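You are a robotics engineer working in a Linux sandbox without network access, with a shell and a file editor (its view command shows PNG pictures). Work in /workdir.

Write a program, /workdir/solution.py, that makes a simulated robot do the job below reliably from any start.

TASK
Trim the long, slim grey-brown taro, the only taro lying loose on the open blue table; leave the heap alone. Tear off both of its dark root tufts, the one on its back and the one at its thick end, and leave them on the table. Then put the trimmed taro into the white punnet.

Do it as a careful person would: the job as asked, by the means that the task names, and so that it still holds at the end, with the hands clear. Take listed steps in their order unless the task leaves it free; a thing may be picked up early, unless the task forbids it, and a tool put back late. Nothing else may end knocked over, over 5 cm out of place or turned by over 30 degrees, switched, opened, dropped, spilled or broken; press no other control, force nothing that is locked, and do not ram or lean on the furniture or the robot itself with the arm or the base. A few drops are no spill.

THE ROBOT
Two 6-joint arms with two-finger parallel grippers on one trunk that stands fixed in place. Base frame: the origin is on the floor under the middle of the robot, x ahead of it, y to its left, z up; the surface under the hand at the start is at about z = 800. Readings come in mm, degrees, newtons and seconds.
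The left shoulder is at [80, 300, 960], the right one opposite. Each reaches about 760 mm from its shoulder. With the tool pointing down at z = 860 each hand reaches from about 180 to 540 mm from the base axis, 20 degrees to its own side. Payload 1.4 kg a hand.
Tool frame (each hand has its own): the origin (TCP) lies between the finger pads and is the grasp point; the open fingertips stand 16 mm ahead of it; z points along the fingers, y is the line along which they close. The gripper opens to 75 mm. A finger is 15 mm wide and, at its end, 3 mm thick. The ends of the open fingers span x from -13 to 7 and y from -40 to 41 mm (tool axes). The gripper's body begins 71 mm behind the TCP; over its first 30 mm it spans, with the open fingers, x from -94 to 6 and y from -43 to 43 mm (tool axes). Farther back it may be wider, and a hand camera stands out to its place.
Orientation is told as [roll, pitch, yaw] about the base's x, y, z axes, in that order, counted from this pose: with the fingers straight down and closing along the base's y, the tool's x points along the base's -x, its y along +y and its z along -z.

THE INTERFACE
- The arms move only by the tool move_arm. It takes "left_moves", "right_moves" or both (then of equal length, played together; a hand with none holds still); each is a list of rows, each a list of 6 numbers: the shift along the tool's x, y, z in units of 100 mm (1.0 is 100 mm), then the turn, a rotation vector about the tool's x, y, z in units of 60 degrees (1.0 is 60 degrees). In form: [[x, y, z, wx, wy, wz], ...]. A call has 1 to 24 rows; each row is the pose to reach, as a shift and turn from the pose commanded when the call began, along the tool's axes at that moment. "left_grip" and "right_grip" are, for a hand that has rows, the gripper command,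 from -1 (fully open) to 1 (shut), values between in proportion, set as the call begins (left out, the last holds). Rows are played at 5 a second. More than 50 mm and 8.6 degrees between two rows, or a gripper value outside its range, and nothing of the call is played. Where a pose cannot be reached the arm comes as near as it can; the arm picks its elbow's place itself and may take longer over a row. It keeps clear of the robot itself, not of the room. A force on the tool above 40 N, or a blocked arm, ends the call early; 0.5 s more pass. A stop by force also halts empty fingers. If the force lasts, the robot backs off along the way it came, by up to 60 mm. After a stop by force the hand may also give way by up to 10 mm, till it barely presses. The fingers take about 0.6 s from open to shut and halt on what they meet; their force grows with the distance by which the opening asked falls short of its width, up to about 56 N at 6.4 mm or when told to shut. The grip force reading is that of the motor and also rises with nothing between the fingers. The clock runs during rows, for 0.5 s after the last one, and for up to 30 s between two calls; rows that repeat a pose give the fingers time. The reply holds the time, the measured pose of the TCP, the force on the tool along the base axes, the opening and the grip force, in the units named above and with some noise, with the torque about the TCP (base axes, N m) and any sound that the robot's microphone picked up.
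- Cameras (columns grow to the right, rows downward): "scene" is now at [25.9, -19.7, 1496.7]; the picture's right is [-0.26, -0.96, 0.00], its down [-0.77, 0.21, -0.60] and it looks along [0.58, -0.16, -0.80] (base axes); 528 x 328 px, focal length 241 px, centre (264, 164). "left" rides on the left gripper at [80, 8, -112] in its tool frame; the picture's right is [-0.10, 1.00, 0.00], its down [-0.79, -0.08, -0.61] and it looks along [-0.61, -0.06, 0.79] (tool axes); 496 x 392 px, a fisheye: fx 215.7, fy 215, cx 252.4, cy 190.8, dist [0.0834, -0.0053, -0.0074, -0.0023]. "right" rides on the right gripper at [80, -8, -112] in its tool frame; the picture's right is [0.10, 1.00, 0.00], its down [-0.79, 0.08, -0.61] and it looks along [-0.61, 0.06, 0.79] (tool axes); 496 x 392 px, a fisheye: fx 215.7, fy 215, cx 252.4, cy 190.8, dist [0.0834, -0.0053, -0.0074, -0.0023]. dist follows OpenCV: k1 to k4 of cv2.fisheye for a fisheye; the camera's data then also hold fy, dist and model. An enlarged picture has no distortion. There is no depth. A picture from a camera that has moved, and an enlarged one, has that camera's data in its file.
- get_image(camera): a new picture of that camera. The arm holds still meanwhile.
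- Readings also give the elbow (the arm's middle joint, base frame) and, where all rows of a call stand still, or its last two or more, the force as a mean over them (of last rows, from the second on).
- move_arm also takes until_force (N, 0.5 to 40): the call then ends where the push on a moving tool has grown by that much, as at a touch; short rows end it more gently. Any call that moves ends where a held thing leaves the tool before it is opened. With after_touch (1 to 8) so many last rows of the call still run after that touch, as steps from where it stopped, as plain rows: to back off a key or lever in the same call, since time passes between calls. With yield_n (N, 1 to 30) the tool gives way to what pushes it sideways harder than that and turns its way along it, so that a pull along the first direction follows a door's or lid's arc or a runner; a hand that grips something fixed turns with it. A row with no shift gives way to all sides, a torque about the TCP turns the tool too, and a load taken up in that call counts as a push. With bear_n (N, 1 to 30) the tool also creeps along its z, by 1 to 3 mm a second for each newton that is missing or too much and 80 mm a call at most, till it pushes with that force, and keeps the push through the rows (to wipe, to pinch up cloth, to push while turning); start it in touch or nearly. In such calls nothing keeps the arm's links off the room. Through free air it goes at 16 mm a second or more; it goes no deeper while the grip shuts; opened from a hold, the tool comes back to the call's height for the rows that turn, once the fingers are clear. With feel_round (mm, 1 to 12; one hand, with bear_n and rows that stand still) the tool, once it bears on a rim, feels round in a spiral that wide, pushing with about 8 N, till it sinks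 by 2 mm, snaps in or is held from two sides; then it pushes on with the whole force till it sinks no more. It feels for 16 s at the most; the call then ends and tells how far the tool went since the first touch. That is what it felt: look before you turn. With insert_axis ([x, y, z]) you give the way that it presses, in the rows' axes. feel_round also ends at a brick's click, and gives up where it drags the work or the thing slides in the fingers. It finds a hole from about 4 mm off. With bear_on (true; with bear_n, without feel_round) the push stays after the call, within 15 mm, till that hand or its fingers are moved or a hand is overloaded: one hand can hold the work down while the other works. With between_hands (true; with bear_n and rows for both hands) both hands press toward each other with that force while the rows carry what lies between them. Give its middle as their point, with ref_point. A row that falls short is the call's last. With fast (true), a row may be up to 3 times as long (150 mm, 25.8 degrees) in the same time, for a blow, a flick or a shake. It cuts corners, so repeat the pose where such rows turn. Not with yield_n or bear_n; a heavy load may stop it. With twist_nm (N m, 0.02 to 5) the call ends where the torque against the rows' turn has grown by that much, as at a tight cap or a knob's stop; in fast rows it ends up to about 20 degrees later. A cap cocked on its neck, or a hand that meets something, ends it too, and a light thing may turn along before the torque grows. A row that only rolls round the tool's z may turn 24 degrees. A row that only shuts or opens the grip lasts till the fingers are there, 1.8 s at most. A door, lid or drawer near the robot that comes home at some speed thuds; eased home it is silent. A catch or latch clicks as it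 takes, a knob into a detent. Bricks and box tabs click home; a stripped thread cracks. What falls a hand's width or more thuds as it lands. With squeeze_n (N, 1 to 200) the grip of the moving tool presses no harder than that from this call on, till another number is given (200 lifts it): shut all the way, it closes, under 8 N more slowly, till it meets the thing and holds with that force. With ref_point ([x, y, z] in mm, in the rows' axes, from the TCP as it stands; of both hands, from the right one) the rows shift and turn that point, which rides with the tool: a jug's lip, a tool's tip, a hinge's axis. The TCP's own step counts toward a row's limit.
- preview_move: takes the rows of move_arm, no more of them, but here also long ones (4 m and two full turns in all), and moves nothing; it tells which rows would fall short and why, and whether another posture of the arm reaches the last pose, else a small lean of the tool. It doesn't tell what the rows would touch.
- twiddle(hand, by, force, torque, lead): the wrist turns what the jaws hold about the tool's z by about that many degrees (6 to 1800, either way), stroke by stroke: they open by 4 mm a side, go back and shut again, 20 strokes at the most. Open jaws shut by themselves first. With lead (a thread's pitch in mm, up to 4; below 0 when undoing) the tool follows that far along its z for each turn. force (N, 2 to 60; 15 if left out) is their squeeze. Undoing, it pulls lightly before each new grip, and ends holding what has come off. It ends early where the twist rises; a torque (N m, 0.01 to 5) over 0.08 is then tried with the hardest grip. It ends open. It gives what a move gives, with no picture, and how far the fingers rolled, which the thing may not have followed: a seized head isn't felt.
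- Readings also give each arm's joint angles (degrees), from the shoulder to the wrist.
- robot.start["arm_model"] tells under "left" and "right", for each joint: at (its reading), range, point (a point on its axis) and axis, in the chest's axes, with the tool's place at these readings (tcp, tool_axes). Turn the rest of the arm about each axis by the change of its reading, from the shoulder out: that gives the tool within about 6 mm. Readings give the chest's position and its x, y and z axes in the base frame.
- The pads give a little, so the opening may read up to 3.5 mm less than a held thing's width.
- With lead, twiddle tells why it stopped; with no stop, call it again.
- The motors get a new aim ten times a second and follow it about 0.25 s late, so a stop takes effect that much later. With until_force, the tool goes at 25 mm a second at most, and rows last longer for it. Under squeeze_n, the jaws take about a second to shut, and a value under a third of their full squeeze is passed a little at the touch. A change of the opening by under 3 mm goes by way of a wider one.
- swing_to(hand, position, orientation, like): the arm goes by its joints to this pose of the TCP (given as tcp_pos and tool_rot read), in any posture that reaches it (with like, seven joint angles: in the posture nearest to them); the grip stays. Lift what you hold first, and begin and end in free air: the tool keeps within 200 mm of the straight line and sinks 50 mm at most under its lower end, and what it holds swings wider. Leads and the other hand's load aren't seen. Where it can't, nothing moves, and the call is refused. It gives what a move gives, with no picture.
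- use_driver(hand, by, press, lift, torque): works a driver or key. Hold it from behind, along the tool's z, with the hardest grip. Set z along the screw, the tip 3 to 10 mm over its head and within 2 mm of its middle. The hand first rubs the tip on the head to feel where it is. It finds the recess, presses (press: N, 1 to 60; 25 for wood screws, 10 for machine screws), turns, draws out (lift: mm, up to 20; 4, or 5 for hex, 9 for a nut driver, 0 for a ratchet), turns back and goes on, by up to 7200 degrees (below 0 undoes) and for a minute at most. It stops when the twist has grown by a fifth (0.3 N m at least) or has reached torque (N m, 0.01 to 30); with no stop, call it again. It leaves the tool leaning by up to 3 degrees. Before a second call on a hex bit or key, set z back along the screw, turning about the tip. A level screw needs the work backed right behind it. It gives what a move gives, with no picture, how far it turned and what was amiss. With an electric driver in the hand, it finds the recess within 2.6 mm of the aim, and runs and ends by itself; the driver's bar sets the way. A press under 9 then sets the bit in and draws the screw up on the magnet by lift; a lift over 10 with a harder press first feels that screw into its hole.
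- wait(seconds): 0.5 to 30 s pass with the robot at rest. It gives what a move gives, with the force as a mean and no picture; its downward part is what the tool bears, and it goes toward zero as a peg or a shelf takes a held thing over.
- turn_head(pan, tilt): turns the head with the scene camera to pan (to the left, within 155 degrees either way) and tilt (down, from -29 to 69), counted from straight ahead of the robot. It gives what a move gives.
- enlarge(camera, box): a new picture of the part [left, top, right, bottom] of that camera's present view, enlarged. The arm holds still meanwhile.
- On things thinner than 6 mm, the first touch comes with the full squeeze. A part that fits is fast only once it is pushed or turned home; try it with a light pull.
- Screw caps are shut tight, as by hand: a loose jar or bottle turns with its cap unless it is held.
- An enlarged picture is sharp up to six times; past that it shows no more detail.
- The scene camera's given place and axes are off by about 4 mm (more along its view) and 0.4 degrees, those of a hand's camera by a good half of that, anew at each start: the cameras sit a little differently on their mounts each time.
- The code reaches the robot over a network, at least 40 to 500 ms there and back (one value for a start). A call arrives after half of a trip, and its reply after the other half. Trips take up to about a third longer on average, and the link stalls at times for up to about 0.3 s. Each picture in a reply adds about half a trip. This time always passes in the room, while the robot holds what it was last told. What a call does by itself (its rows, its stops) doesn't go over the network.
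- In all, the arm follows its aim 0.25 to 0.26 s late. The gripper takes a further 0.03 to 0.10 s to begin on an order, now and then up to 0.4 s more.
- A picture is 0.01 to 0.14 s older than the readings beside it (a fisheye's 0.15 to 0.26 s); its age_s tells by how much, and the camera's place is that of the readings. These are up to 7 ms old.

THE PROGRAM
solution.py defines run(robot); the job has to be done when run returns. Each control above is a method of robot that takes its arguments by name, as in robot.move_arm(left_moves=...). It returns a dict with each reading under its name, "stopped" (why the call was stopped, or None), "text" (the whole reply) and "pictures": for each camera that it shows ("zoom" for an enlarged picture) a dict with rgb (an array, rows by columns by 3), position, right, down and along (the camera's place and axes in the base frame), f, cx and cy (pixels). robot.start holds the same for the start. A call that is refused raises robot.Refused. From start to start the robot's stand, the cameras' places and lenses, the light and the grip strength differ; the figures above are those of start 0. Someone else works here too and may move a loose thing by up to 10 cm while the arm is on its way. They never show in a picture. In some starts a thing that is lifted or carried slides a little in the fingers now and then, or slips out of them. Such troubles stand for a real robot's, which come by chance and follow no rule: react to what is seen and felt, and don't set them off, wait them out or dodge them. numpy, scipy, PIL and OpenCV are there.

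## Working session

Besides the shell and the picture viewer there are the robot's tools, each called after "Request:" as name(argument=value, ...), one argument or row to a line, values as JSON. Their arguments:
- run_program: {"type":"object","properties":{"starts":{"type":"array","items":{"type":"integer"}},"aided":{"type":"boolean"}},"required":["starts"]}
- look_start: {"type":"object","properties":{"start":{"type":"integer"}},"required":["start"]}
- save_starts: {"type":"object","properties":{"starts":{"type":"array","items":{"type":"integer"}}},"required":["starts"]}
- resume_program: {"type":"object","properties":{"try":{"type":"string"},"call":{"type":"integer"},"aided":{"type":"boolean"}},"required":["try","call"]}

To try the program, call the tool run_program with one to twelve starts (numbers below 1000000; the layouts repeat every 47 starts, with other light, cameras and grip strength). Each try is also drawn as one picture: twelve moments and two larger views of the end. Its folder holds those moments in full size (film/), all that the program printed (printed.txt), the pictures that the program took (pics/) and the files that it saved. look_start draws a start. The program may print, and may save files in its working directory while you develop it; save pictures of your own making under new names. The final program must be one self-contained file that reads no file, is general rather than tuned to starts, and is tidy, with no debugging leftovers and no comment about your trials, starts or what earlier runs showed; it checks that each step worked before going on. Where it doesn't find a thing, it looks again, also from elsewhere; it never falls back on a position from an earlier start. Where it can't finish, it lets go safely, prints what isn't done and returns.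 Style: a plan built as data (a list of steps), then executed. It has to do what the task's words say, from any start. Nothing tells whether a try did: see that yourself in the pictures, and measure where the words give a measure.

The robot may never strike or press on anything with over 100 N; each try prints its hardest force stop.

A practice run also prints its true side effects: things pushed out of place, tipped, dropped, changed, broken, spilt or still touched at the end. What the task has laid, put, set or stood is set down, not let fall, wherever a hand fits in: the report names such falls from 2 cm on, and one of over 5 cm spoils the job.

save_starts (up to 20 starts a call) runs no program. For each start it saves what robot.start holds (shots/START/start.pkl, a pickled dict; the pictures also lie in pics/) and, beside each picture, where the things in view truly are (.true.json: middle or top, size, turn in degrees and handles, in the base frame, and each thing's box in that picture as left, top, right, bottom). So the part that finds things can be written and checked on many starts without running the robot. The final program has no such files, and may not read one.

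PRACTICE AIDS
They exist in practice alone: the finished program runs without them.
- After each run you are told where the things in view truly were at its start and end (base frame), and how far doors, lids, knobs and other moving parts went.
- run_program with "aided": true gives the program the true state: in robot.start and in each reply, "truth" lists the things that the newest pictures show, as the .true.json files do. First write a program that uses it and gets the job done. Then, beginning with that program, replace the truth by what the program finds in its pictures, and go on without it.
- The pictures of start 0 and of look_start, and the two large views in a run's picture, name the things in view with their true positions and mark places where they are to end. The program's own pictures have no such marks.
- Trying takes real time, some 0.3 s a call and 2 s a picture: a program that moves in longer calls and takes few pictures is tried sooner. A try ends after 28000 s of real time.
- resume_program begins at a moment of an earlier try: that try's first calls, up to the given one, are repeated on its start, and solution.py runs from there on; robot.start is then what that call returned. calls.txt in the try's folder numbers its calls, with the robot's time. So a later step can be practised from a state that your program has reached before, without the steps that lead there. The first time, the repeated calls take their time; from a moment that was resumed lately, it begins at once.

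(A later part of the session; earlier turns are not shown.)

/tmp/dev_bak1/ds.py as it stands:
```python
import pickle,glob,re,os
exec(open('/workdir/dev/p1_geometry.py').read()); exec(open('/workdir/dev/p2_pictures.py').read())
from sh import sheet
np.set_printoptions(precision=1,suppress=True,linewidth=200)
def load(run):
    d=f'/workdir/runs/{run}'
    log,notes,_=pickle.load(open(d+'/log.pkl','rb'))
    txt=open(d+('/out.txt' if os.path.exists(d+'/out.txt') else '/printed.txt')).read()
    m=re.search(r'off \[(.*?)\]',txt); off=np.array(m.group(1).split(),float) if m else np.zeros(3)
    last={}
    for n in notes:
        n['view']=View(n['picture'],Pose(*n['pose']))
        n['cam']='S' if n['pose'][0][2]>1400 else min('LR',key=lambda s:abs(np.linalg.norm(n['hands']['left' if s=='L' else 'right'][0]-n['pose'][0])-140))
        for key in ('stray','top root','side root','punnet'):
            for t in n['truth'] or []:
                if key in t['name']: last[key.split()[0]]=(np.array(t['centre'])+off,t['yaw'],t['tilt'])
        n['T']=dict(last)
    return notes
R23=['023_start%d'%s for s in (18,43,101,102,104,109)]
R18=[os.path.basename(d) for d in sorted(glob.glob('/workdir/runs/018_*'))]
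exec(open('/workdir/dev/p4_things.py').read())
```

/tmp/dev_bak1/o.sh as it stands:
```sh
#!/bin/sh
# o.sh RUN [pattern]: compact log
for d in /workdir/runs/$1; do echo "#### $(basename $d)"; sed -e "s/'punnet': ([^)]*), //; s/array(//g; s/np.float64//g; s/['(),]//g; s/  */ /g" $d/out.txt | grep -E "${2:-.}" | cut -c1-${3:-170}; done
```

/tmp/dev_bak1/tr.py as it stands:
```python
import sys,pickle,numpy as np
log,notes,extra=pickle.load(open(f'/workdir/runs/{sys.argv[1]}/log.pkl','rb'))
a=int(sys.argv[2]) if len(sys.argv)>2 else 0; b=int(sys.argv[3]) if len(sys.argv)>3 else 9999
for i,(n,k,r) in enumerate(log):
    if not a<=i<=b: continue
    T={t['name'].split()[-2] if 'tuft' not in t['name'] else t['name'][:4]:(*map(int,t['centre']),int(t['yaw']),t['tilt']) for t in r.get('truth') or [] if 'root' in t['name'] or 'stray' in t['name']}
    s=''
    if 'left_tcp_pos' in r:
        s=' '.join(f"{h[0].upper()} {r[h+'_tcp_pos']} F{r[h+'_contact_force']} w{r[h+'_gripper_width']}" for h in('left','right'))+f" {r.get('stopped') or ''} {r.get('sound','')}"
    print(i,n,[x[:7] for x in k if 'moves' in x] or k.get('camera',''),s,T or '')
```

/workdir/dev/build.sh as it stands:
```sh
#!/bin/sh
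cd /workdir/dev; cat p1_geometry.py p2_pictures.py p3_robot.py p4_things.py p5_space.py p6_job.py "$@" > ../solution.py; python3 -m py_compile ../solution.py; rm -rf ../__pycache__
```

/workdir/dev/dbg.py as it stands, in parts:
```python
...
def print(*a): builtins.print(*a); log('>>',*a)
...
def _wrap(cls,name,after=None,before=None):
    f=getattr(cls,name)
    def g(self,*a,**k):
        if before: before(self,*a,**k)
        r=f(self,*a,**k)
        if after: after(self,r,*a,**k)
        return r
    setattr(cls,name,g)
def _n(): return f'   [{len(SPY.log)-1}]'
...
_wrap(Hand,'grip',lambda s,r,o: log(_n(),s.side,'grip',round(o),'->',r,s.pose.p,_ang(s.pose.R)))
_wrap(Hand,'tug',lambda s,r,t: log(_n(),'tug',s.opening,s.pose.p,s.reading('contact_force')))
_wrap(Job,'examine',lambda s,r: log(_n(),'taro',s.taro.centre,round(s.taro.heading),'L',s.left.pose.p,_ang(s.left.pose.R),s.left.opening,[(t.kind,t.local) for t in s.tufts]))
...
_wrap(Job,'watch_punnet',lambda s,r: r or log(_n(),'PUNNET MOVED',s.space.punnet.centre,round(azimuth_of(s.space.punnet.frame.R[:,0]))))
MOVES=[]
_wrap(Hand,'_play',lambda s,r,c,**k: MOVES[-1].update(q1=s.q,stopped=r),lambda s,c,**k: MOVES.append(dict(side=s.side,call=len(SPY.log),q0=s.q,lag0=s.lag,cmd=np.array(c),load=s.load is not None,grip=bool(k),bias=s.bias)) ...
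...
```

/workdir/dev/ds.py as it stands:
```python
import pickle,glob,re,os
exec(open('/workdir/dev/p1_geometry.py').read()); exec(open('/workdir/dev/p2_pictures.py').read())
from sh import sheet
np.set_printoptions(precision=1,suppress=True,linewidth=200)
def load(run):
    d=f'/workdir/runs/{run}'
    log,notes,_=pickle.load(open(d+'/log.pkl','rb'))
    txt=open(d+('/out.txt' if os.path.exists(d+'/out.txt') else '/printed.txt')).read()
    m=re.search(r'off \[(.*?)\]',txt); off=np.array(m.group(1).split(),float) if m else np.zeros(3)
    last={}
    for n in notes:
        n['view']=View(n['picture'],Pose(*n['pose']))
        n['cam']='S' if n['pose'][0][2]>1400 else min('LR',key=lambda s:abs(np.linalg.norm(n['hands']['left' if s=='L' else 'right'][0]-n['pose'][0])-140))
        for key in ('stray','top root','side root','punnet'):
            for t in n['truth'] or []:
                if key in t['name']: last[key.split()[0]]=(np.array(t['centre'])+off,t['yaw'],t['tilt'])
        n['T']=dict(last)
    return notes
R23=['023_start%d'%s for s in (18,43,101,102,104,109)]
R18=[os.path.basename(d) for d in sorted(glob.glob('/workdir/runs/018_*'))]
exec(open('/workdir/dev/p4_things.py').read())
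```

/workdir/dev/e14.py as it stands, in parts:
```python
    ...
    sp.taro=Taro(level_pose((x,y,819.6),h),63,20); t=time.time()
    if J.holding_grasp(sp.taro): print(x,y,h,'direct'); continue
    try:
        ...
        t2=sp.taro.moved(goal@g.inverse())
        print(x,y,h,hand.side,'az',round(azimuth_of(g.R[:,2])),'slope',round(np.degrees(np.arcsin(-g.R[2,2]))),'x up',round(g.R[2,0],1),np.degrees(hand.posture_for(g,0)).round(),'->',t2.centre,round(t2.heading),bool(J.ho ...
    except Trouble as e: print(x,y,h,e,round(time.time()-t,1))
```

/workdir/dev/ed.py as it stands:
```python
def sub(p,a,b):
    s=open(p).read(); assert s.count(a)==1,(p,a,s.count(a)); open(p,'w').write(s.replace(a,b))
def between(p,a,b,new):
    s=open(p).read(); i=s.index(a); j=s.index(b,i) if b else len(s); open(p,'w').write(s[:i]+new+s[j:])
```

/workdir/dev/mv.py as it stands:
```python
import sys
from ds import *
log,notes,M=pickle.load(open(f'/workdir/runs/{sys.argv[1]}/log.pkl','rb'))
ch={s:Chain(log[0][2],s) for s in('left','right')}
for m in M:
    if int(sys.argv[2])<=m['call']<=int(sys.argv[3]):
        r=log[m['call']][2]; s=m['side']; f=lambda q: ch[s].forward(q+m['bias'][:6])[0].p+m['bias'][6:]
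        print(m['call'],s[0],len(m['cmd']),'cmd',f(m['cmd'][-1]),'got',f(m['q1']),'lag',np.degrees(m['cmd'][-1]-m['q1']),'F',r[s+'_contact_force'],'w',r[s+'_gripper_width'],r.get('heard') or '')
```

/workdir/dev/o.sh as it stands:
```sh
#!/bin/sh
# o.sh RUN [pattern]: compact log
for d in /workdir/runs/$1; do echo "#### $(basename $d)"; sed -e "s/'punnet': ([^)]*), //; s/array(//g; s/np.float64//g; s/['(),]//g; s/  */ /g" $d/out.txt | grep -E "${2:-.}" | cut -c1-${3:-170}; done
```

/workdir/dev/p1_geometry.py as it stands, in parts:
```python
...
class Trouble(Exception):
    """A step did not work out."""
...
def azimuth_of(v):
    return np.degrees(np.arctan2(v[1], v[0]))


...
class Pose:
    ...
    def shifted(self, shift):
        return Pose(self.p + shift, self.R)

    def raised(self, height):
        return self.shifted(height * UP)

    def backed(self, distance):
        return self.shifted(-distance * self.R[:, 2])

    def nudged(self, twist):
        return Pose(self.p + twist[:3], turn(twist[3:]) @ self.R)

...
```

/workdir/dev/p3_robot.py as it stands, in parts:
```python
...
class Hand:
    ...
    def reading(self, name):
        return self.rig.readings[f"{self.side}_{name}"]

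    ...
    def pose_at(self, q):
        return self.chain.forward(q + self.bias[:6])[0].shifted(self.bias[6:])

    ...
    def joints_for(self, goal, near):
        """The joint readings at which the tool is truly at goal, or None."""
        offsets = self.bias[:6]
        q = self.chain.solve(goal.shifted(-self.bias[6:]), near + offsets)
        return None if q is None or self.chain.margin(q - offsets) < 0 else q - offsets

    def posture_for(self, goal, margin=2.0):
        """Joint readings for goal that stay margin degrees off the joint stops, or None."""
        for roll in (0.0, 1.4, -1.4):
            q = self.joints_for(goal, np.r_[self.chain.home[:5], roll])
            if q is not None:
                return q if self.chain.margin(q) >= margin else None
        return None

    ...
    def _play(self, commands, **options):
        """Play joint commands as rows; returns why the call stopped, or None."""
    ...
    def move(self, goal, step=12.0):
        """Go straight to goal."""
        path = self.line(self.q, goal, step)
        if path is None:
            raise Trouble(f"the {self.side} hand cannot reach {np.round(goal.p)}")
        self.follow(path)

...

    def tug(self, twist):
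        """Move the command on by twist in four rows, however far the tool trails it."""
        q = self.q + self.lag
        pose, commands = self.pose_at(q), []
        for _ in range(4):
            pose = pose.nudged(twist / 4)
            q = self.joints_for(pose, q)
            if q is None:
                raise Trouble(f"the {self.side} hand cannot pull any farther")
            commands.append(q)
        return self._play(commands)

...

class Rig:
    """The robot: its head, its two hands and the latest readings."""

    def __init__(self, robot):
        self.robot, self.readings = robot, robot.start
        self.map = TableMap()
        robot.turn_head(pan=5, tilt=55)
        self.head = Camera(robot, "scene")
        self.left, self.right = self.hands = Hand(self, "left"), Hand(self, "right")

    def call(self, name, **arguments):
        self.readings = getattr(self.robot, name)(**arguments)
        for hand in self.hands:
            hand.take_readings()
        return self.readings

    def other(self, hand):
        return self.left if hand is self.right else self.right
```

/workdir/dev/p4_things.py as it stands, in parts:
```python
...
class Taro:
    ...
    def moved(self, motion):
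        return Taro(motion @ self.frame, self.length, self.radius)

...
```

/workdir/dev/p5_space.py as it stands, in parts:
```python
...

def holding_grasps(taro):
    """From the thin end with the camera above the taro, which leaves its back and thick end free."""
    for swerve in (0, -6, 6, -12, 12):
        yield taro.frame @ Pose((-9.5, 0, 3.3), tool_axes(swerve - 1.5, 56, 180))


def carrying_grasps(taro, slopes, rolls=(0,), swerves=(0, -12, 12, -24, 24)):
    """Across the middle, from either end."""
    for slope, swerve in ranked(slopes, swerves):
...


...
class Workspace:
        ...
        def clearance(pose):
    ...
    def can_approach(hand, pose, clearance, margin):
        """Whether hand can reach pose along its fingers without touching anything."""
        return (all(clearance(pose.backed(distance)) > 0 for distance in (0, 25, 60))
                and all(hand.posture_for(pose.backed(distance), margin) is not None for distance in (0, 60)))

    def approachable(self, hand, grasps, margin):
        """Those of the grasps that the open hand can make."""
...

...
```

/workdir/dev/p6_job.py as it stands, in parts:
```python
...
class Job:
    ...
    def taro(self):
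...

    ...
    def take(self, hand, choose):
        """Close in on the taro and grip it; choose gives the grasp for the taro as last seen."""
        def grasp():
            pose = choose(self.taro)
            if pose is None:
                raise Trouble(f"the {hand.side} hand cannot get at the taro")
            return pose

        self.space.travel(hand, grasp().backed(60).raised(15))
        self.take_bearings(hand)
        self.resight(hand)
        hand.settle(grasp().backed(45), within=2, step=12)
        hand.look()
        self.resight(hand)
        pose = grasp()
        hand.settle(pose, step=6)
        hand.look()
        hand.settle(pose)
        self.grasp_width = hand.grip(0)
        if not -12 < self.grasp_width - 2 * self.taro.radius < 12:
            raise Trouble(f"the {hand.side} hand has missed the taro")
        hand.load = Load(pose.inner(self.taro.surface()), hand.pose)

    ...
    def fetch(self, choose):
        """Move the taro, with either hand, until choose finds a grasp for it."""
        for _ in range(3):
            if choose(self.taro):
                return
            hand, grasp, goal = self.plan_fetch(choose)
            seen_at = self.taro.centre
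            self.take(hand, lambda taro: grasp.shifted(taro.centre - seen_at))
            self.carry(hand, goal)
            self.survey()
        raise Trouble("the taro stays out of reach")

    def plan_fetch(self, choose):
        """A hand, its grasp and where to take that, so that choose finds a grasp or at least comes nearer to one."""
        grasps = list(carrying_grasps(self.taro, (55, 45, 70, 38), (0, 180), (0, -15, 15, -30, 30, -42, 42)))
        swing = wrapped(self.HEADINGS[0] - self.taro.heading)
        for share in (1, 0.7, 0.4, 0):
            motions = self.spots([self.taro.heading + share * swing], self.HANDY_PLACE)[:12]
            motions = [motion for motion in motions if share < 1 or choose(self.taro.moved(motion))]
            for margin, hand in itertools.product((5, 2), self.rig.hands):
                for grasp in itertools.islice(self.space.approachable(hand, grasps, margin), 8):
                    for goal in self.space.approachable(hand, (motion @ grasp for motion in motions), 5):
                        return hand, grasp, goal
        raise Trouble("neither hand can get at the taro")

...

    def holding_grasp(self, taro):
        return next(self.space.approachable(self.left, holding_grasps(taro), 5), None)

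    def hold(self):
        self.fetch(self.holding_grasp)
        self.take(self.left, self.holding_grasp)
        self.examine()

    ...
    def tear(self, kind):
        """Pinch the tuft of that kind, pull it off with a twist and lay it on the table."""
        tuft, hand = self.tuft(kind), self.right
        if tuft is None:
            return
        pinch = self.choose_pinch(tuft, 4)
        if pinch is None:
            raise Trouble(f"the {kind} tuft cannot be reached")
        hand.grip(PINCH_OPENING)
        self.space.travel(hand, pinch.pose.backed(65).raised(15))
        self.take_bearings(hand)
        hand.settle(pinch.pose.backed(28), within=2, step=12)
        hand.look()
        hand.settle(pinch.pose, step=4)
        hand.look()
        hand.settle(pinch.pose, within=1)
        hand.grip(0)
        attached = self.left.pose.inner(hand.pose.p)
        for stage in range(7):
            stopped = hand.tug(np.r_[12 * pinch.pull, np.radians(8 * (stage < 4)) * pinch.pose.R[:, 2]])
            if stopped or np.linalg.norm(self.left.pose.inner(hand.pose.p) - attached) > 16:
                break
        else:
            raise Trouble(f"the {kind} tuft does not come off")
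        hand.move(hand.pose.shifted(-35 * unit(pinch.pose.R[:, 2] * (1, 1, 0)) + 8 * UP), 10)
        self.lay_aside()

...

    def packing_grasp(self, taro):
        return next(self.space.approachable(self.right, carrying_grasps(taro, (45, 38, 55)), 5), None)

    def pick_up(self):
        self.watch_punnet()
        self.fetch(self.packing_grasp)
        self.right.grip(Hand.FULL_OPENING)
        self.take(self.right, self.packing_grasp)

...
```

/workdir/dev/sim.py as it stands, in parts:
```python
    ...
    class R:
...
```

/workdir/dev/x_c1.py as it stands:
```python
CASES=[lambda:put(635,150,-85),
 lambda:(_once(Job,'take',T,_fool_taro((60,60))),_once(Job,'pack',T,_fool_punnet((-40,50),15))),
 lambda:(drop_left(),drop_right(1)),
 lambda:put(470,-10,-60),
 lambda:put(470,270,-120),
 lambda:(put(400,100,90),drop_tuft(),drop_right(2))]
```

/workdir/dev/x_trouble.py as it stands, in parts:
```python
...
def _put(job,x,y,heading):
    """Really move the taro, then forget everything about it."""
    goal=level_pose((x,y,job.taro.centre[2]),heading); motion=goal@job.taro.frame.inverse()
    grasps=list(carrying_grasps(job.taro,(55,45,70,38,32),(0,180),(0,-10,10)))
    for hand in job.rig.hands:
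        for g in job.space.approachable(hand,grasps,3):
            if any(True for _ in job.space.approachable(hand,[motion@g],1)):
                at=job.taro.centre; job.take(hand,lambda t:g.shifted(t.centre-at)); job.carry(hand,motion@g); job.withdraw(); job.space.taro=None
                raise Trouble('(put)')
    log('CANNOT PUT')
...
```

```bash
cd /workdir; dev/o.sh '029_start121' '.' 150 | head -62
```

```text
#### 029_start121
CASE 5
== survey the table [4] {stray: 457 126 817 -90 17 top: 458 124 845 -90 17 side: 469 91 823 -90 17}
 [10] loose []
 [16] left calib True [ 80.8 7.9 -112.3]
 [18] right calib True [ 78. -9.4 -110.4]
== hold the taro [18] {stray: 457 126 817 -90 17 top: 458 124 845 -90 17 side: 469 91 823 -90 17}
!! fetch
 [32] left grip 0 -> 37.4 [453.5 125.7 824.2] [-84. 70.]
 [32] carry left [400. 98.6 822.1] [90. 70.]
 [40] left grip 59 -> 59.5 [400.1 97.9 824.1] [88.5 70.1]
 [43] left grip 75 -> 74.9 [396.9 298.8 883.6] [97. 89.9]
>> Could not hold the taro: put.
== survey the table [43] {stray: 404 90 817 85 17 top: 404 92 845 85 17 side: 396 126 823 85 17}
 [50] loose []
== hold the taro [50] {stray: 404 90 817 85 17 top: 404 92 845 85 17 side: 396 126 823 85 17}
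 [62] left grip 0 -> 35.5 [398.5 89.7 823.4] [68.6 56.1]
 [65] taro [403. 96.8 820.1] 82 L [399. 90.3 823.4] [68.8 56. ] 35.5 []
== present the tufts [65] {stray: 407 89 817 83 16 top: 409 90 845 83 16 side: 400 124 824 83 16}
== tear off the back tuft [66] {stray: 407 89 817 83 16 top: 409 90 845 83 16 side: 400 124 824 83 16}
== check the back [66] {stray: 407 89 817 83 16 top: 409 90 845 83 16 side: 400 124 824 83 16}
== present the end tuft [66] {stray: 407 89 817 83 16 top: 409 90 845 83 16 side: 400 124 824 83 16}
== tear off the end tuft [67] {stray: 407 89 817 83 16 top: 409 90 845 83 16 side: 400 124 824 83 16}
== check the thick end [67] {stray: 407 89 817 83 16 top: 409 90 845 83 16 side: 400 124 824 83 16}
== let go of the taro [67] {stray: 407 89 817 83 16 top: 409 90 845 83 16 side: 400 124 824 83 16}
 [68] left grip 70 -> 70.3 [399.1 89.9 824.3] [69.1 55.9]
>> Could not let go of the taro: the taro is not bare yet.
== survey the table [71] {stray: 407 88 817 83 17 top: 411 89 845 83 17 side: 400 124 824 83 17}
 [73] left grip 75 -> 74.9 [396.6 299.3 884.2] [-120.3 89.8]
 [79] loose []
== hold the taro [79] {stray: 407 88 817 83 17 top: 411 89 845 83 17 side: 400 124 824 83 17}
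 [92] left grip 0 -> 35.5 [402.2 86.3 824.1] [65.9 55.8]
 [95] taro [406.9 94.2 820.7] 82 L [403. 87.9 824. ] [66.3 55.8] 35.5 []
== present the tufts [95] {stray: 411 86 818 83 16 top: 414 87 845 83 16 side: 404 122 825 83 16}
== tear off the back tuft [96] {stray: 411 86 818 83 16 top: 414 87 845 83 16 side: 404 122 825 83 16}
== check the back [96] {stray: 411 86 818 83 16 top: 414 87 845 83 16 side: 404 122 825 83 16}
== present the end tuft [96] {stray: 411 86 818 83 16 top: 414 87 845 83 16 side: 404 122 825 83 16}
== tear off the end tuft [97] {stray: 411 86 818 83 16 top: 414 87 845 83 16 side: 404 122 825 83 16}
== check the thick end [97] {stray: 411 86 818 83 16 top: 414 87 845 83 16 side: 404 122 825 83 16}
== let go of the taro [97] {stray: 411 86 818 83 16 top: 414 87 845 83 16 side: 404 122 825 83 16}
 [98] left grip 70 -> 70.3 [403.1 87.9 824.1] [66.3 55.9]
>> Could not let go of the taro: the taro is not bare yet.
== survey the table [101] {stray: 408 86 817 85 17 top: 408 88 845 85 17 side: 400 122 823 85 17}
 [103] left grip 75 -> 74.9 [396.8 297.4 882.5] [87.5 89.7]
 [110] loose []
== hold the taro [110] {stray: 408 86 817 85 17 top: 408 88 845 85 17 side: 400 122 823 85 17}
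>> Could not hold the taro: the left hand cannot get at the taro.
== survey the table [113] {stray: 408 86 817 85 17 top: 408 88 845 85 17 side: 400 122 823 85 17}
 [121] loose []
== hold the taro [121] {stray: 408 86 817 85 17 top: 408 88 845 85 17 side: 400 122 823 85 17}
>> Could not hold the taro: the left hand cannot get at the taro.
== survey the table [124] {stray: 408 86 817 85 17 top: 408 88 845 85 17 side: 400 122 823 85 17}
 [131] loose []
== hold the taro [131] {stray: 408 86 817 85 17 top: 408 88 845 85 17 side: 400 122 823 85 17}
>> Could not hold the taro: the left hand cannot get at the taro.
== survey the table [134] {stray: 408 86 817 85 17 top: 408 88 845 85 17 side: 400 122 823 85 17}
 [142] loose []
== hold the taro [142] {stray: 408 86 817 85 17 top: 408 88 845 85 17 side: 400 122 823 85 17}
>> Could not hold the taro: the left hand cannot get at the taro.
== survey the table [148] {stray: 408 86 817 85 17 top: 408 88 845 85 17 side: 400 122 823 85 17}
 [156] loose []
== hold the taro [156] {stray: 408 86 817 85 17 top: 408 88 845 85 17 side: 400 122 823 85 17}
```

```bash
cd /workdir/dev; python3 mv.py 029_start117 93 102; python3 tr.py 029_start117 96 102 | cut -c1-330; python3 mv.py 029_start116 76 81; python3 - <<'E'
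from ds import *
import os
print(sorted(os.listdir('/workdir/runs/029_start117/pics'))[-70:][:60:2])
log,notes,_=pickle.load(open('/workdir/runs/029_start117/log.pkl','rb'))
print(log[100][2]['text'][-400:])
E
```

```text
93 r 5 cmd [445.9 -19.3 830.3] got [442.4 -20.5 822.7] lag [-0.  -0.8 -0.3  0.1  0.1 -0.3] F [2.1, -0.1, 0.1] w 20.5 
94 r 4 cmd [448.9 -30.6 833.3] got [447.4 -29.4 833.8] lag [-0.2  0.3 -0.5  0.3  0.   0.3] F [-5.0, 0.8, -0.3] w 20.5 pop
95 r 4 cmd [451.9 -41.8 836.2] got [450.9 -40.7 838.4] lag [-0.2  0.6 -0.4  0.2 -0.2  0.1] F [-10.2, -0.7, 0.7] w 20.2 
96 r 5 cmd [460.6 -75.5 844.2] got [459.1 -75.4 845.6] lag [-0.2  0.7 -0.7  0.4 -0.5 -0.4] F [-4.4, 0.6, -1.0] w 20.2 
98 r 8 cmd [ 480.5 -142.7  852.5] got [ 479.6 -141.2  848.1] lag [-0.2 -0.8  0.2 -0.1  0.2  0.2] F [6.4, 2.0, -0.9] w 20.2 
100 r 2 cmd [ 478.7 -143.1  834.9] got [ 478.3 -139.2  846.8] lag [-0.3  1.5  0.4 -1.2  0.5 -0.4] F [1.0, 0.1, -1.7] w 0.0 
101 r 3 cmd [ 478.3 -139.2  846.8] got [ 478.1 -139.   846.6] lag [-0.   0.  -0.1  0.1 -0.  -0. ] F [-2.2, -0.8, -0.7] w 40.0 
102 r 9 cmd [ 472.2 -153.7  907.9] got [ 469.7 -153.8  900.4] lag [-0.1 -0.8 -0.2 -0.1 -0.3 -0.5] F [-2.9, 0.4, -2.5] w 40.0 
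96 move_arm ['right_m'] L [444.0, 30.0, 824.6] F[-2.5, -0.4, 1.2] w35.1 R [468.7, -76.4, 848.5] F[-4.4, 0.6, -1.0] w20.2   {'stray': (441, 25, 817, -101, 18), 'side': (465, -64, 846, -109, 27), 'top ': (403, -155, 807, -86, 0)}
97 enlarge scene  {'stray': (441, 25, 817, -101, 18), 'side': (465, -64, 846, -109, 27), 'top ': (403, -155, 807, -86, 0)}
98 move_arm ['right_m'] L [444.2, 30.0, 824.6] F[-1.7, 0.2, 1.5] w35.1 R [490.3, -142.4, 853.0] F[6.4, 2.0, -0.9] w20.2   {'stray': (441, 25, 817, -101, 18), 'side': (494, -131, 847, -149, 24), 'top ': (403, -155, 807, -86, 0)}
99 get_image right  {'stray': (441, 25, 817, -101, 18), 'side': (496, -127, 847, -168, 22), 'top ': (403, -155, 807, -86, 0)}
100 move_arm ['right_m'] L [444.0, 29.7, 824.9] F[0.7, -0.6, 0.5] w35.1 R [489.2, -143.5, 850.0] F[1.0, 0.1, -1.7] w0.0 stopped in row 2 (right hand): the held thing left the tool; the commanded pose is now the measured one  {'stray': (441, 25, 817, -101, 18), 'top ': (403, -155, 807, -86, 0), 'side': (662, 147, 812, 172, 76)}
101 move_arm ['right_m'] L [444.0, 29.7, 824.8] F[-0.6, -0.8, -0.3] w35.1 R [489.0, -143.3, 849.8] F[-2.2, -0.8, -0.7] w40.0   {'stray': (441, 25, 817, -101, 18), 'top ': (403, -155, 807, -86, 0), 'side': (670, 146, 806, 15, 92)}
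102 move_arm ['right_m'] L [444.0, 29.7, 824.8] F[-0.1, -0.4, 0.4] w35.1 R [481.0, -158.4, 903.9] F[-2.9, 0.4, -2.5] w40.0   {'stray': (441, 25, 817, -101, 18), 'top ': (403, -155, 807, -86, 0), 'side': (670, 146, 806, 15, 92)}
76 r 6 cmd [467.8   1.6 834.3] got [471.    0.6 841.5] lag [ 0.2  1.  -0.1  0.1 -0.3  0.2] F [1.2, -0.3, 3.7] w 40.1 
78 r 9 cmd [461.5  20.9 815.6] got [464.4  21.3 822.9] lag [ 0.2  0.5  0.5 -0.4  0.4  0.4] F [0.4, -0.3, 0.6] w 40.1 
80 r 5 cmd [462.2  19.7 815.7] got [465.9  16.9 819.6] lag [ 0.3  0.6 -0.  -0.1 -0.5  0.4] F [-0.5, -0.2, 1.4] w 0.0 pop
81 r 4 cmd [465.6   8.6 818.6] got [465.3   9.7 822.9] lag [-0.2  0.9 -0.6  0.3 -0.4  0.2] F [2.4, 0.7, -0.3] w 0.0 
['131_zoom.json', '132_zoom.json', '133_scene.json', '134_zoom.json', '135_zoom.json', '136_zoom.json', '137_zoom.json', '139_left.json', '140_zoom.json', '145_left.json', '146_zoom.json', '151_left.json', '156_left.json', '157_zoom.json', '158_zoom.json', '159_zoom.json', '161_zoom.json', '164_left.json', '165_zoom.json', '168_zoom.json', '171_right.json', '172_zoom.json', '174_right.json', '175_zoom.json', '178_right.json', '183_right.json', '184_zoom.json', '186_right.json', '187_zoom.json', '196_scene.json']
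44.4
right_joint angles: [13.0, 27.9, 0.0, 105.9, 15.3, 60.6, -41.5]
right_elbow: [200.0, -268.0, 1192.9]
right joints allow a turn about the tool's z of: [160.0, -70.0]
chest position: [0.0, -0.1, 960.0]
chest axes: [[1.0, 0.0, 0.0], [0.0, 1.0, 0.0], [0.0, 0.0, 1.0]]
head pan, tilt: [4.9, 54.9]
stopped in row 2 (right hand): the held thing left the tool; the commanded pose is now the measured one
```

```bash
cd /workdir/dev; python3 - <<'E'
from ed import *
p='p3_robot.py'
between(p,'    def tug(','class Rig','''    def tug(self, twist, squeeze):
        """Move the command on by twist in four rows, however far the tool trails it."""
        q = self.q + self.lag
        pose, commands = self.pose_at(q), []
        for _ in range(4):
            pose = pose.nudged(twist / 4)
            q = self.joints_for(pose, q)
            if q is None:
                raise Trouble(f"the {self.side} hand cannot pull any farther")
            commands.append(q)
        return self._play(commands, squeeze_n=squeeze)

    def ease_grip(self, squeeze):
        self._play([self.q + self.lag], squeeze_n=squeeze)

    def grip(self, opening):
        """Open the fingers to opening; 0 shuts them with their full force. Returns the opening reached."""
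        command = float(np.clip(1 - 2 * opening / self.FULL_OPENING, -1, 1))
        limit = {} if opening else {"squeeze_n": 200}
        self._play([self.q + self.lag] * 3, **{f"{self.side}_grip": command}, **limit)
        return self.opening


''')
p='p6_job.py'
sub(p,'''            stopped = hand.tug(np.r_[12 * pinch.pull, np.radians(8 * (stage < 4)) * pinch.pose.R[:, 2]])
''','''            twist = np.r_[12 * pinch.pull, np.radians(8 * (stage < 4)) * pinch.pose.R[:, 2]]
            stopped = hand.tug(twist, squeeze=15 + 5 * stage)
''')
sub(p,'''        hand.move(hand.pose.shifted(-35''','''        hand.ease_grip(5)  # squeezed hard, a loose tuft turns in the fingers and shoots out
        hand.move(hand.pose.shifted(-35''')
# hysteresis between deciding to fetch and grasping
sub(p,'''            pose = choose(self.taro)
''','''            pose = choose(self.taro, 2)
''')
sub(p,'''            if choose(self.taro):
                return
''','''            if choose(self.taro, 6):
                return
''')
sub(p,'lambda taro: grasp.shifted(taro.centre - seen_at)','lambda taro, margin: grasp.shifted(taro.centre - seen_at)')
sub(p,'choose(self.taro.moved(motion))]','choose(self.taro.moved(motion), 8)]')
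between(p,'    def holding_grasp(','    def hold(','''    def holding_grasp(self, taro, margin):
        """A grasp from the left, so that the head and the right hand both get at the tufts."""
        grasps = (grasp for grasp in holding_grasps(taro) if abs(azimuth_of(grasp.R[:, 2]) + 95) < 45 - 2 * margin)
        return next(self.space.approachable(self.left, grasps, margin), None)

''')
between(p,'    def packing_grasp(','    def pick_up(','''    def packing_grasp(self, taro, margin):
        return next(self.space.approachable(self.right, carrying_grasps(taro, (45, 38, 55)), margin), None)

''')
sub(p,'grasp().backed(60).raised(15)','run_up(grasp())')
sub(p,'pinch.pose.backed(65).raised(15)','run_up(pinch.pose)')
p='p5_space.py'
sub(p,'''def holding_grasps(taro):''','''def run_up(pose):
    """Where a hand halts and looks before it closes in on pose."""
    return pose.backed(62).raised(15)


def holding_grasps(taro):''')
sub(p,'''        return (all(clearance(pose.backed(distance)) > 0 for distance in (0, 25, 60))
                and all(hand.posture_for(pose.backed(distance), margin) is not None for distance in (0, 60)))
''','''        return (all(clearance(stop) > 0 for stop in (pose, pose.backed(25), pose.backed(50), run_up(pose)))
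                and hand.posture_for(pose, margin) is not None and hand.posture_for(run_up(pose), margin / 2) is not None)
''')
sub('dbg.py',"lambda s,r,t: log(_n(),'tug'","lambda s,r,t,**k: log(_n(),'tug'")
sub('dbg.py',"MOVES=[]","_wrap(Hand,'ease_grip',lambda s,r,t: log(_n(),'ease',s.opening,s.reading('gripper_force')))\nMOVES=[]")
sub('x_trouble.py',"(0,180),(0,-10,10)","(0,180),(0,-10,10,20,-20,30,-30)")
E
sed -i 's/J.holding_grasp(sp.taro)/J.holding_grasp(sp.taro,6)/; s/J.holding_grasp(t2)/J.holding_grasp(t2,6)/' e14.py; python3 e14.py | cut -c1-150;  ./build.sh dbg.py x_trouble.py x_c1.py
```

```text
557 126 -94 direct
600 126 -94 left az -79 slope 55 x up 0.6 [  5.  65.  54.  50.  56. 109.] -> [480.  110.  819.6] -108 True 1.4 s
657 126 -94 left az -64 slope 38 x up -0.8 [  8.  67.  46.  31.  49. -42.] -> [480.  110.  819.6] -108 True 3.1 s
630 200 -94 left az -64 slope 45 x up -0.7 [  2.  61.  53.  40.  51. -53.] -> [480.  110.  819.6] -108 True 2.5 s
557 226 -94 direct
557 26 -94 direct
460 126 -94 direct
557 126 -60 left az -60 slope 55 x up -0.6 [ 15.  47.  78.  29.  66. -40.] -> [480.  110.  819.6] -108 True 0.4 s
557 126 -130 left az 50 slope 55 x up -0.6 [ 26.  59.  54.  58. 124.  73.] -> [480.  150.  819.6] -108 True 0.5 s
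557 126 0 left az 0 slope 55 x up -0.6 [ 22.  43.  86.  18. 102.  18.] -> [480.  110.  819.6] -108 True 0.4 s
557 126 90 left az -90 slope 55 x up -0.6 [ 13.  60.  52.  60.  56. -75.] -> [480.  150.  819.6] -108 True 0.4 s
557 126 180 left az 0 slope 55 x up -0.6 [ 22.  43.  86.  18. 102.  18.] -> [480.  150.  819.6] -108 True 0.4 s
640 126 -130 left az 35 slope 38 x up -0.8 [ 26.  65.  50.  33. 133.  47.] -> [480.  110.  819.6] -108 True 1.3 s
640 126 -50 left az -50 slope 45 x up -0.7 [ 11.  58.  61.  22.  64. -29.] -> [480.  110.  819.6] -108 True 0.4 s
480 -100 -94 left az -94 slope 45 x up -0.7 [ 36.  59.  58.  35.  53. -48.] -> [480.  110.  819.6] -108 True 0.5 s
600 60 -94 left az -79 slope 38 x up -0.8 [ 15.  63.  54.  35.  45. -52.] -> [480.  110.  819.6] -108 True 1.1 s
```

Request:
run_program(
  starts=[116,117,120,121],
  aided=true,
)

```text
start 116: the program ran to its end; ended at 4 s after 19 calls; force stops 0; side effects: none; picture: runs/030_start116/film.png
truly, at the start (base frame, mm): slim grey stray taro middle [557.0, 126.0, 817.0], turned -90.0 degrees; punnet middle [685.0, -80.0, 827.0], turned -90.0 degrees; right work glove middle [520.0, -396.0, 804.0], turned -94.0 degrees; top root tuft middle [558.0, 124.0, 845.0], turned -90.0 degrees; side root tuft middle [569.0, 91.0, 823.0], turned -90.0 degrees; mud cake middle [623.0, 513.0, 804.0], turned -80.0 degrees; left work glove middle [704.0, -395.0, 804.0], turned -87.0 degrees; mud cake middle [517.0, 644.0, 805.0], turned -105.0 degrees
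truly, at the end (base frame, mm): slim grey stray taro middle [557.0, 126.0, 817.0], turned -90.0 degrees; punnet middle [685.0, -80.0, 827.0], turned -90.0 degrees; right work glove middle [520.0, -396.0, 804.0], turned -94.0 degrees; top root tuft middle [558.0, 124.0, 845.0], turned -90.0 degrees; side root tuft middle [569.0, 91.0, 823.0], turned -90.0 degrees; mud cake middle [623.0, 513.0, 804.0], turned -80.0 degrees; left work glove middle [704.0, -395.0, 804.0], turned -87.0 degrees; mud cake middle [517.0, 644.0, 805.0], turned -105.0 degrees
tion@g); job.withdraw(); job.space.taro=None
                        ~~~~~~~~^^^^^^^^^^^^^^^^^^^^^^^^^^^^^^^^^^^^^^
  File "solution.py", line 1059, in take
    self.space.travel(hand, run_up(grasp()))
                                   ~~~~~^^
  File "solution.py", line 1054, in grasp
    pose = choose(self.taro, 2)
TypeError: _put.<locals>.<lambda>() takes 1 positional argument but 2 were given

start 117: the program ran to its end; ended at 181 s after 144 calls; force stops 0; side effects: none; picture: runs/030_start117/film.png
truly, at the start (base frame, mm): slim grey stray taro middle [507.0, 76.0, 817.0], turned -90.0 degrees; punnet middle [635.0, -130.0, 827.0], turned -90.0 degrees; right work glove middle [470.0, -446.0, 804.0], turned -94.0 degrees; top root tuft middle [508.0, 74.0, 845.0], turned -90.0 degrees; mud cake middle [573.0, 463.0, 804.0], turned -80.0 degrees; side root tuft middle [519.0, 41.0, 823.0], turned -90.0 degrees; left work glove middle [654.0, -445.0, 804.0], turned -87.0 degrees; mud cake middle [467.0, 594.0, 805.0], turned -105.0 degrees; scrubbing brush middle [797.0, 291.0, 842.0], turned -15.0 degrees; hand brush middle [820.0, -410.0, 839.0], turned -86.0 degrees
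truly, at the end (base frame, mm): slim grey stray taro middle [647.0, -128.0, 821.0], turned -170.0 degrees; punnet middle [635.0, -130.0, 827.0], turned -90.0 degrees; right work glove middle [470.0, -446.0, 804.0], turned -94.0 degrees; top root tuft middle [406.0, -110.0, 807.0], turned -96.0 degrees; mud cake middle [573.0, 463.0, 804.0], turned -80.0 degrees; side root tuft middle [513.0, -88.0, 806.0], turned 83.0 degrees; left work glove middle [654.0, -445.0, 804.0], turned -87.0 degrees; mud cake middle [467.0, 594.0, 805.0], turned -105.0 degrees; scrubbing brush middle [797.0, 291.0, 842.0], turned -15.0 degrees; hand brush middle [820.0, -410.0, 839.0], turned -86.0 degrees
truly, parts that move: kitchen scale tare button slides from 0 (shut) to 2 (open) mm: -0 at the start, -0 to -0 on the way, -0 at the end
Could not hold the taro: the taro is not where it was.
The trimmed taro is in the punnet; tufts seen on the table: 2 of 2.

start 120: the program ran to its end; ended at 7 s after 19 calls; force stops 0; side effects: none; picture: runs/030_start120/film.png
truly, at the start (base frame, mm): slim grey stray taro middle [507.0, 176.0, 817.0], turned -90.0 degrees; punnet middle [635.0, -30.0, 827.0], turned -90.0 degrees; right work glove middle [470.0, -346.0, 804.0], turned -94.0 degrees; top root tuft middle [508.0, 174.0, 845.0], turned -90.0 degrees; side root tuft middle [519.0, 141.0, 823.0], turned -90.0 degrees; left work glove middle [654.0, -345.0, 804.0], turned -87.0 degrees; mud cake middle [573.0, 563.0, 804.0], turned -80.0 degrees; mud cake middle [467.0, 694.0, 805.0], turned -105.0 degrees; scrubbing brush middle [797.0, 391.0, 842.0], turned -15.0 degrees; hand brush middle [820.0, -310.0, 839.0], turned -86.0 degrees
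truly, at the end (base frame, mm): slim grey stray taro middle [507.0, 176.0, 817.0], turned -90.0 degrees; punnet middle [635.0, -30.0, 827.0], turned -90.0 degrees; right work glove middle [470.0, -346.0, 804.0], turned -94.0 degrees; top root tuft middle [508.0, 174.0, 845.0], turned -90.0 degrees; side root tuft middle [519.0, 141.0, 823.0], turned -90.0 degrees; left work glove middle [654.0, -345.0, 804.0], turned -87.0 degrees; mud cake middle [573.0, 563.0, 804.0], turned -80.0 degrees; mud cake middle [467.0, 694.0, 805.0], turned -105.0 degrees; scrubbing brush middle [797.0, 391.0, 842.0], turned -15.0 degrees; hand brush middle [820.0, -310.0, 839.0], turned -86.0 degrees
tion@g); job.withdraw(); job.space.taro=None
                        ~~~~~~~~^^^^^^^^^^^^^^^^^^^^^^^^^^^^^^^^^^^^^^
  File "solution.py", line 1059, in take
    self.space.travel(hand, run_up(grasp()))
                                   ~~~~~^^
  File "solution.py", line 1054, in grasp
    pose = choose(self.taro, 2)
TypeError: _put.<locals>.<lambda>() takes 1 positional argument but 2 were given

start 121: the program ran to its end; ended at 7 s after 18 calls; force stops 0; side effects: none; picture: runs/030_start121/film.png
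truly, at the start (base frame, mm): slim grey stray taro middle [457.0, 126.0, 817.0], turned -90.0 degrees; punnet middle [585.0, -80.0, 827.0], turned -90.0 degrees; right work glove middle [420.0, -396.0, 804.0], turned -94.0 degrees; top root tuft middle [458.0, 124.0, 845.0], turned -90.0 degrees; side root tuft middle [469.0, 91.0, 823.0], turned -90.0 degrees; left work glove middle [604.0, -395.0, 804.0], turned -87.0 degrees; mud cake middle [523.0, 513.0, 804.0], turned -80.0 degrees; scrubbing brush middle [747.0, 341.0, 842.0], turned -15.0 degrees; mud cake middle [417.0, 644.0, 805.0], turned -105.0 degrees; hand brush middle [770.0, -360.0, 839.0], turned -86.0 degrees
truly, at the end (base frame, mm): slim grey stray taro middle [457.0, 126.0, 817.0], turned -90.0 degrees; punnet middle [585.0, -80.0, 827.0], turned -90.0 degrees; right work glove middle [420.0, -396.0, 804.0], turned -94.0 degrees; top root tuft middle [458.0, 124.0, 845.0], turned -90.0 degrees; side root tuft middle [469.0, 91.0, 823.0], turned -90.0 degrees; left work glove middle [604.0, -395.0, 804.0], turned -87.0 degrees; mud cake middle [523.0, 513.0, 804.0], turned -80.0 degrees; scrubbing brush middle [747.0, 341.0, 842.0], turned -15.0 degrees; mud cake middle [417.0, 644.0, 805.0], turned -105.0 degrees; hand brush middle [770.0, -360.0, 839.0], turned -86.0 degrees
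tion@g); job.withdraw(); job.space.taro=None
                        ~~~~~~~~^^^^^^^^^^^^^^^^^^^^^^^^^^^^^^^^^^^^^^
  File "solution.py", line 1059, in take
    self.space.travel(hand, run_up(grasp()))
                                   ~~~~~^^
  File "solution.py", line 1054, in grasp
    pose = choose(self.taro, 2)
TypeError: _put.<locals>.<lambda>() takes 1 positional argument but 2 were given
```

```bash
cd /workdir; sed -i 's/lambda t:g.shifted/lambda t,m:g.shifted/' dev/x_trouble.py; dev/build.sh dbg.py dev/../x_trouble.py x_c1.py 2>/dev/null; dev/build.sh dbg.py x_trouble.py x_c1.py; dev/o.sh '030_start117' 'pop|right grip|tug|ease|MOVED' 100
```

```text
#### 030_start117
 [56] right grip 40 -> 40.0 [ 388.9 -296.7 884.3] [-105.5 88.7]
 [64] pop 
 [64] right grip 0 -> 19.2 [436.9 65.5 849.4] [69. 27.1]
 [65] tug 20.0 [433.9 65. 851.6] [1.4 2.2 -4.2]
 [66] tug 20.0 [430.8 62.8 861.8] [-0.5 0.6 -2.6]
 [67] tug 19.7 [430.1 60.8 872.9] [-0.9 0.3 -2.3]
 [68] ease 20.2 8.2
 [75] right grip 45 -> 45.1 [ 400. -101.2 823.2] [60.1 50.4]
 [83] right grip 40 -> 43.7 [ 393.3 -114.1 881. ] [60.1 50. ]
 [90] pop 
 [90] right grip 0 -> 20.5 [445. 24. 820.5] [104.2 39.9]
 [91] tug 19.4 [444.3 12.9 819.1] [-6.2 -1.9 0.2]
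 [92] tug 19.2 [447.3 2.3 822.1] [-9.2 -2.4 0.3]
 [93] ease 19.7 7.6
 [100] right grip 45 -> 44.6 [ 479.2 -100.6 823. ] [60.1 50.2]
 [113] right grip 75 -> 74.5 [ 471.7 -114.9 877.3] [60.2 50.1]
 [123] right grip 0 -> 35.9 [425.2 69.5 822.5] [69.1 45. ]
 [133] right grip 54 -> 53.7 [ 633.7 -124.4 825.4] [ 9.1 45. ]
 [135] right grip 75 -> 74.8 [ 633.7 -125.4 896.7] [ 9.1 45.6]
```

Request:
run_program(
  starts=[116,120,121],
  aided=true,
)

```text
start 116: the program ran to its end; ended at 238 s after 236 calls; force stops 0; side effects: none; picture: runs/031_start116/film.png
truly, at the start (base frame, mm): slim grey stray taro middle [557.0, 126.0, 817.0], turned -90.0 degrees; punnet middle [685.0, -80.0, 827.0], turned -90.0 degrees; right work glove middle [520.0, -396.0, 804.0], turned -94.0 degrees; top root tuft middle [558.0, 124.0, 845.0], turned -90.0 degrees; side root tuft middle [569.0, 91.0, 823.0], turned -90.0 degrees; mud cake middle [623.0, 513.0, 804.0], turned -80.0 degrees; left work glove middle [704.0, -395.0, 804.0], turned -87.0 degrees; mud cake middle [517.0, 644.0, 805.0], turned -105.0 degrees
truly, at the end (base frame, mm): slim grey stray taro middle [695.0, -78.0, 821.0], turned -167.0 degrees; punnet middle [685.0, -80.0, 827.0], turned -90.0 degrees; right work glove middle [520.0, -396.0, 804.0], turned -94.0 degrees; side root tuft middle [501.0, 106.0, 806.0], turned 75.0 degrees; top root tuft middle [447.0, -67.0, 807.0], turned -99.0 degrees; left work glove middle [704.0, -395.0, 804.0], turned -87.0 degrees; mud cake middle [623.0, 513.0, 804.0], turned -80.0 degrees; mud cake middle [517.0, 644.0, 805.0], turned -105.0 degrees; scrubbing brush middle [847.0, 341.0, 842.0], turned -15.0 degrees
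truly, parts that move: kitchen scale tare button slides from 0 (shut) to 2 (open) mm: -0 at the start, -0 to -0 on the way, -0 at the end
Could not hold the taro: (put).
Could not hold the taro: the taro is not where it was.
Could not hold the taro: the taro is not where it was.
The trimmed taro is in the punnet; tufts seen on the table: 2 of 2.

start 120: the program ran to its end; ended at 350 s after 303 calls; force stops 0; side effects: none; picture: runs/031_start120/film.png
truly, at the start (base frame, mm): slim grey stray taro middle [507.0, 176.0, 817.0], turned -90.0 degrees; punnet middle [635.0, -30.0, 827.0], turned -90.0 degrees; right work glove middle [470.0, -346.0, 804.0], turned -94.0 degrees; top root tuft middle [508.0, 174.0, 845.0], turned -90.0 degrees; side root tuft middle [519.0, 141.0, 823.0], turned -90.0 degrees; left work glove middle [654.0, -345.0, 804.0], turned -87.0 degrees; mud cake middle [573.0, 563.0, 804.0], turned -80.0 degrees; mud cake middle [467.0, 694.0, 805.0], turned -105.0 degrees; scrubbing brush middle [797.0, 391.0, 842.0], turned -15.0 degrees; hand brush middle [820.0, -310.0, 839.0], turned -86.0 degrees
truly, at the end (base frame, mm): slim grey stray taro middle [645.0, -29.0, 821.0], turned -160.0 degrees; punnet middle [635.0, -30.0, 827.0], turned -90.0 degrees; right work glove middle [470.0, -346.0, 804.0], turned -94.0 degrees; side root tuft middle [422.0, 98.0, 807.0], turned -123.0 degrees; left work glove middle [654.0, -345.0, 804.0], turned -87.0 degrees; top root tuft middle [398.0, -29.0, 807.0], turned -115.0 degrees; mud cake middle [573.0, 563.0, 804.0], turned -80.0 degrees; mud cake middle [467.0, 694.0, 805.0], turned -105.0 degrees; scrubbing brush middle [797.0, 391.0, 842.0], turned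 -15.0 degrees; hand brush middle [820.0, -310.0, 839.0], turned -86.0 degrees
truly, parts that move: kitchen scale tare button slides from 0 (shut) to 2 (open) mm: -0 at the start, -0 to -0 on the way, -0 at the end
Could not hold the taro: (put).
Could not check the thick end: the end tuft is still on the taro.
Could not let go of the taro: the taro is not bare yet.
Could not let go of the taro: the taro is not bare yet.
The trimmed taro is in the punnet; tufts seen on the table: 2 of 2.

start 121: the program ran to its end; ended at 230 s after 193 calls; force stops 0; side effects: slim grey stray taro was let fall 5 cm into its place; picture: runs/031_start121/film.png
truly, at the start (base frame, mm): slim grey stray taro middle [457.0, 126.0, 817.0], turned -90.0 degrees; punnet middle [585.0, -80.0, 827.0], turned -90.0 degrees; right work glove middle [420.0, -396.0, 804.0], turned -94.0 degrees; top root tuft middle [458.0, 124.0, 845.0], turned -90.0 degrees; side root tuft middle [469.0, 91.0, 823.0], turned -90.0 degrees; left work glove middle [604.0, -395.0, 804.0], turned -87.0 degrees; mud cake middle [523.0, 513.0, 804.0], turned -80.0 degrees; scrubbing brush middle [747.0, 341.0, 842.0], turned -15.0 degrees; mud cake middle [417.0, 644.0, 805.0], turned -105.0 degrees; hand brush middle [770.0, -360.0, 839.0], turned -86.0 degrees
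truly, at the end (base frame, mm): slim grey stray taro middle [589.0, -98.0, 822.0], turned -163.0 degrees; punnet middle [585.0, -80.0, 827.0], turned -90.0 degrees; right work glove middle [420.0, -396.0, 804.0], turned -94.0 degrees; left work glove middle [604.0, -395.0, 804.0], turned -87.0 degrees; top root tuft middle [289.0, 73.0, 809.0], turned 104.0 degrees; mud cake middle [523.0, 513.0, 804.0], turned -80.0 degrees; side root tuft middle [424.0, 2.0, 806.0], turned 119.0 degrees; scrubbing brush middle [747.0, 341.0, 842.0], turned -15.0 degrees; mud cake middle [417.0, 644.0, 805.0], turned -105.0 degrees; hand brush middle [770.0, -360.0, 839.0], turned -86.0 degrees
truly, parts that move: kitchen scale tare button slides from 0 (shut) to 2 (open) mm: -0 at the start, -0 to -0 on the way, -0 at the end
Could not hold the taro: (put).
Could not put the taro into the punnet: the taro has slipped out of the right hand.
The trimmed taro is in the punnet; tufts seen on the table: 1 of 2.
```

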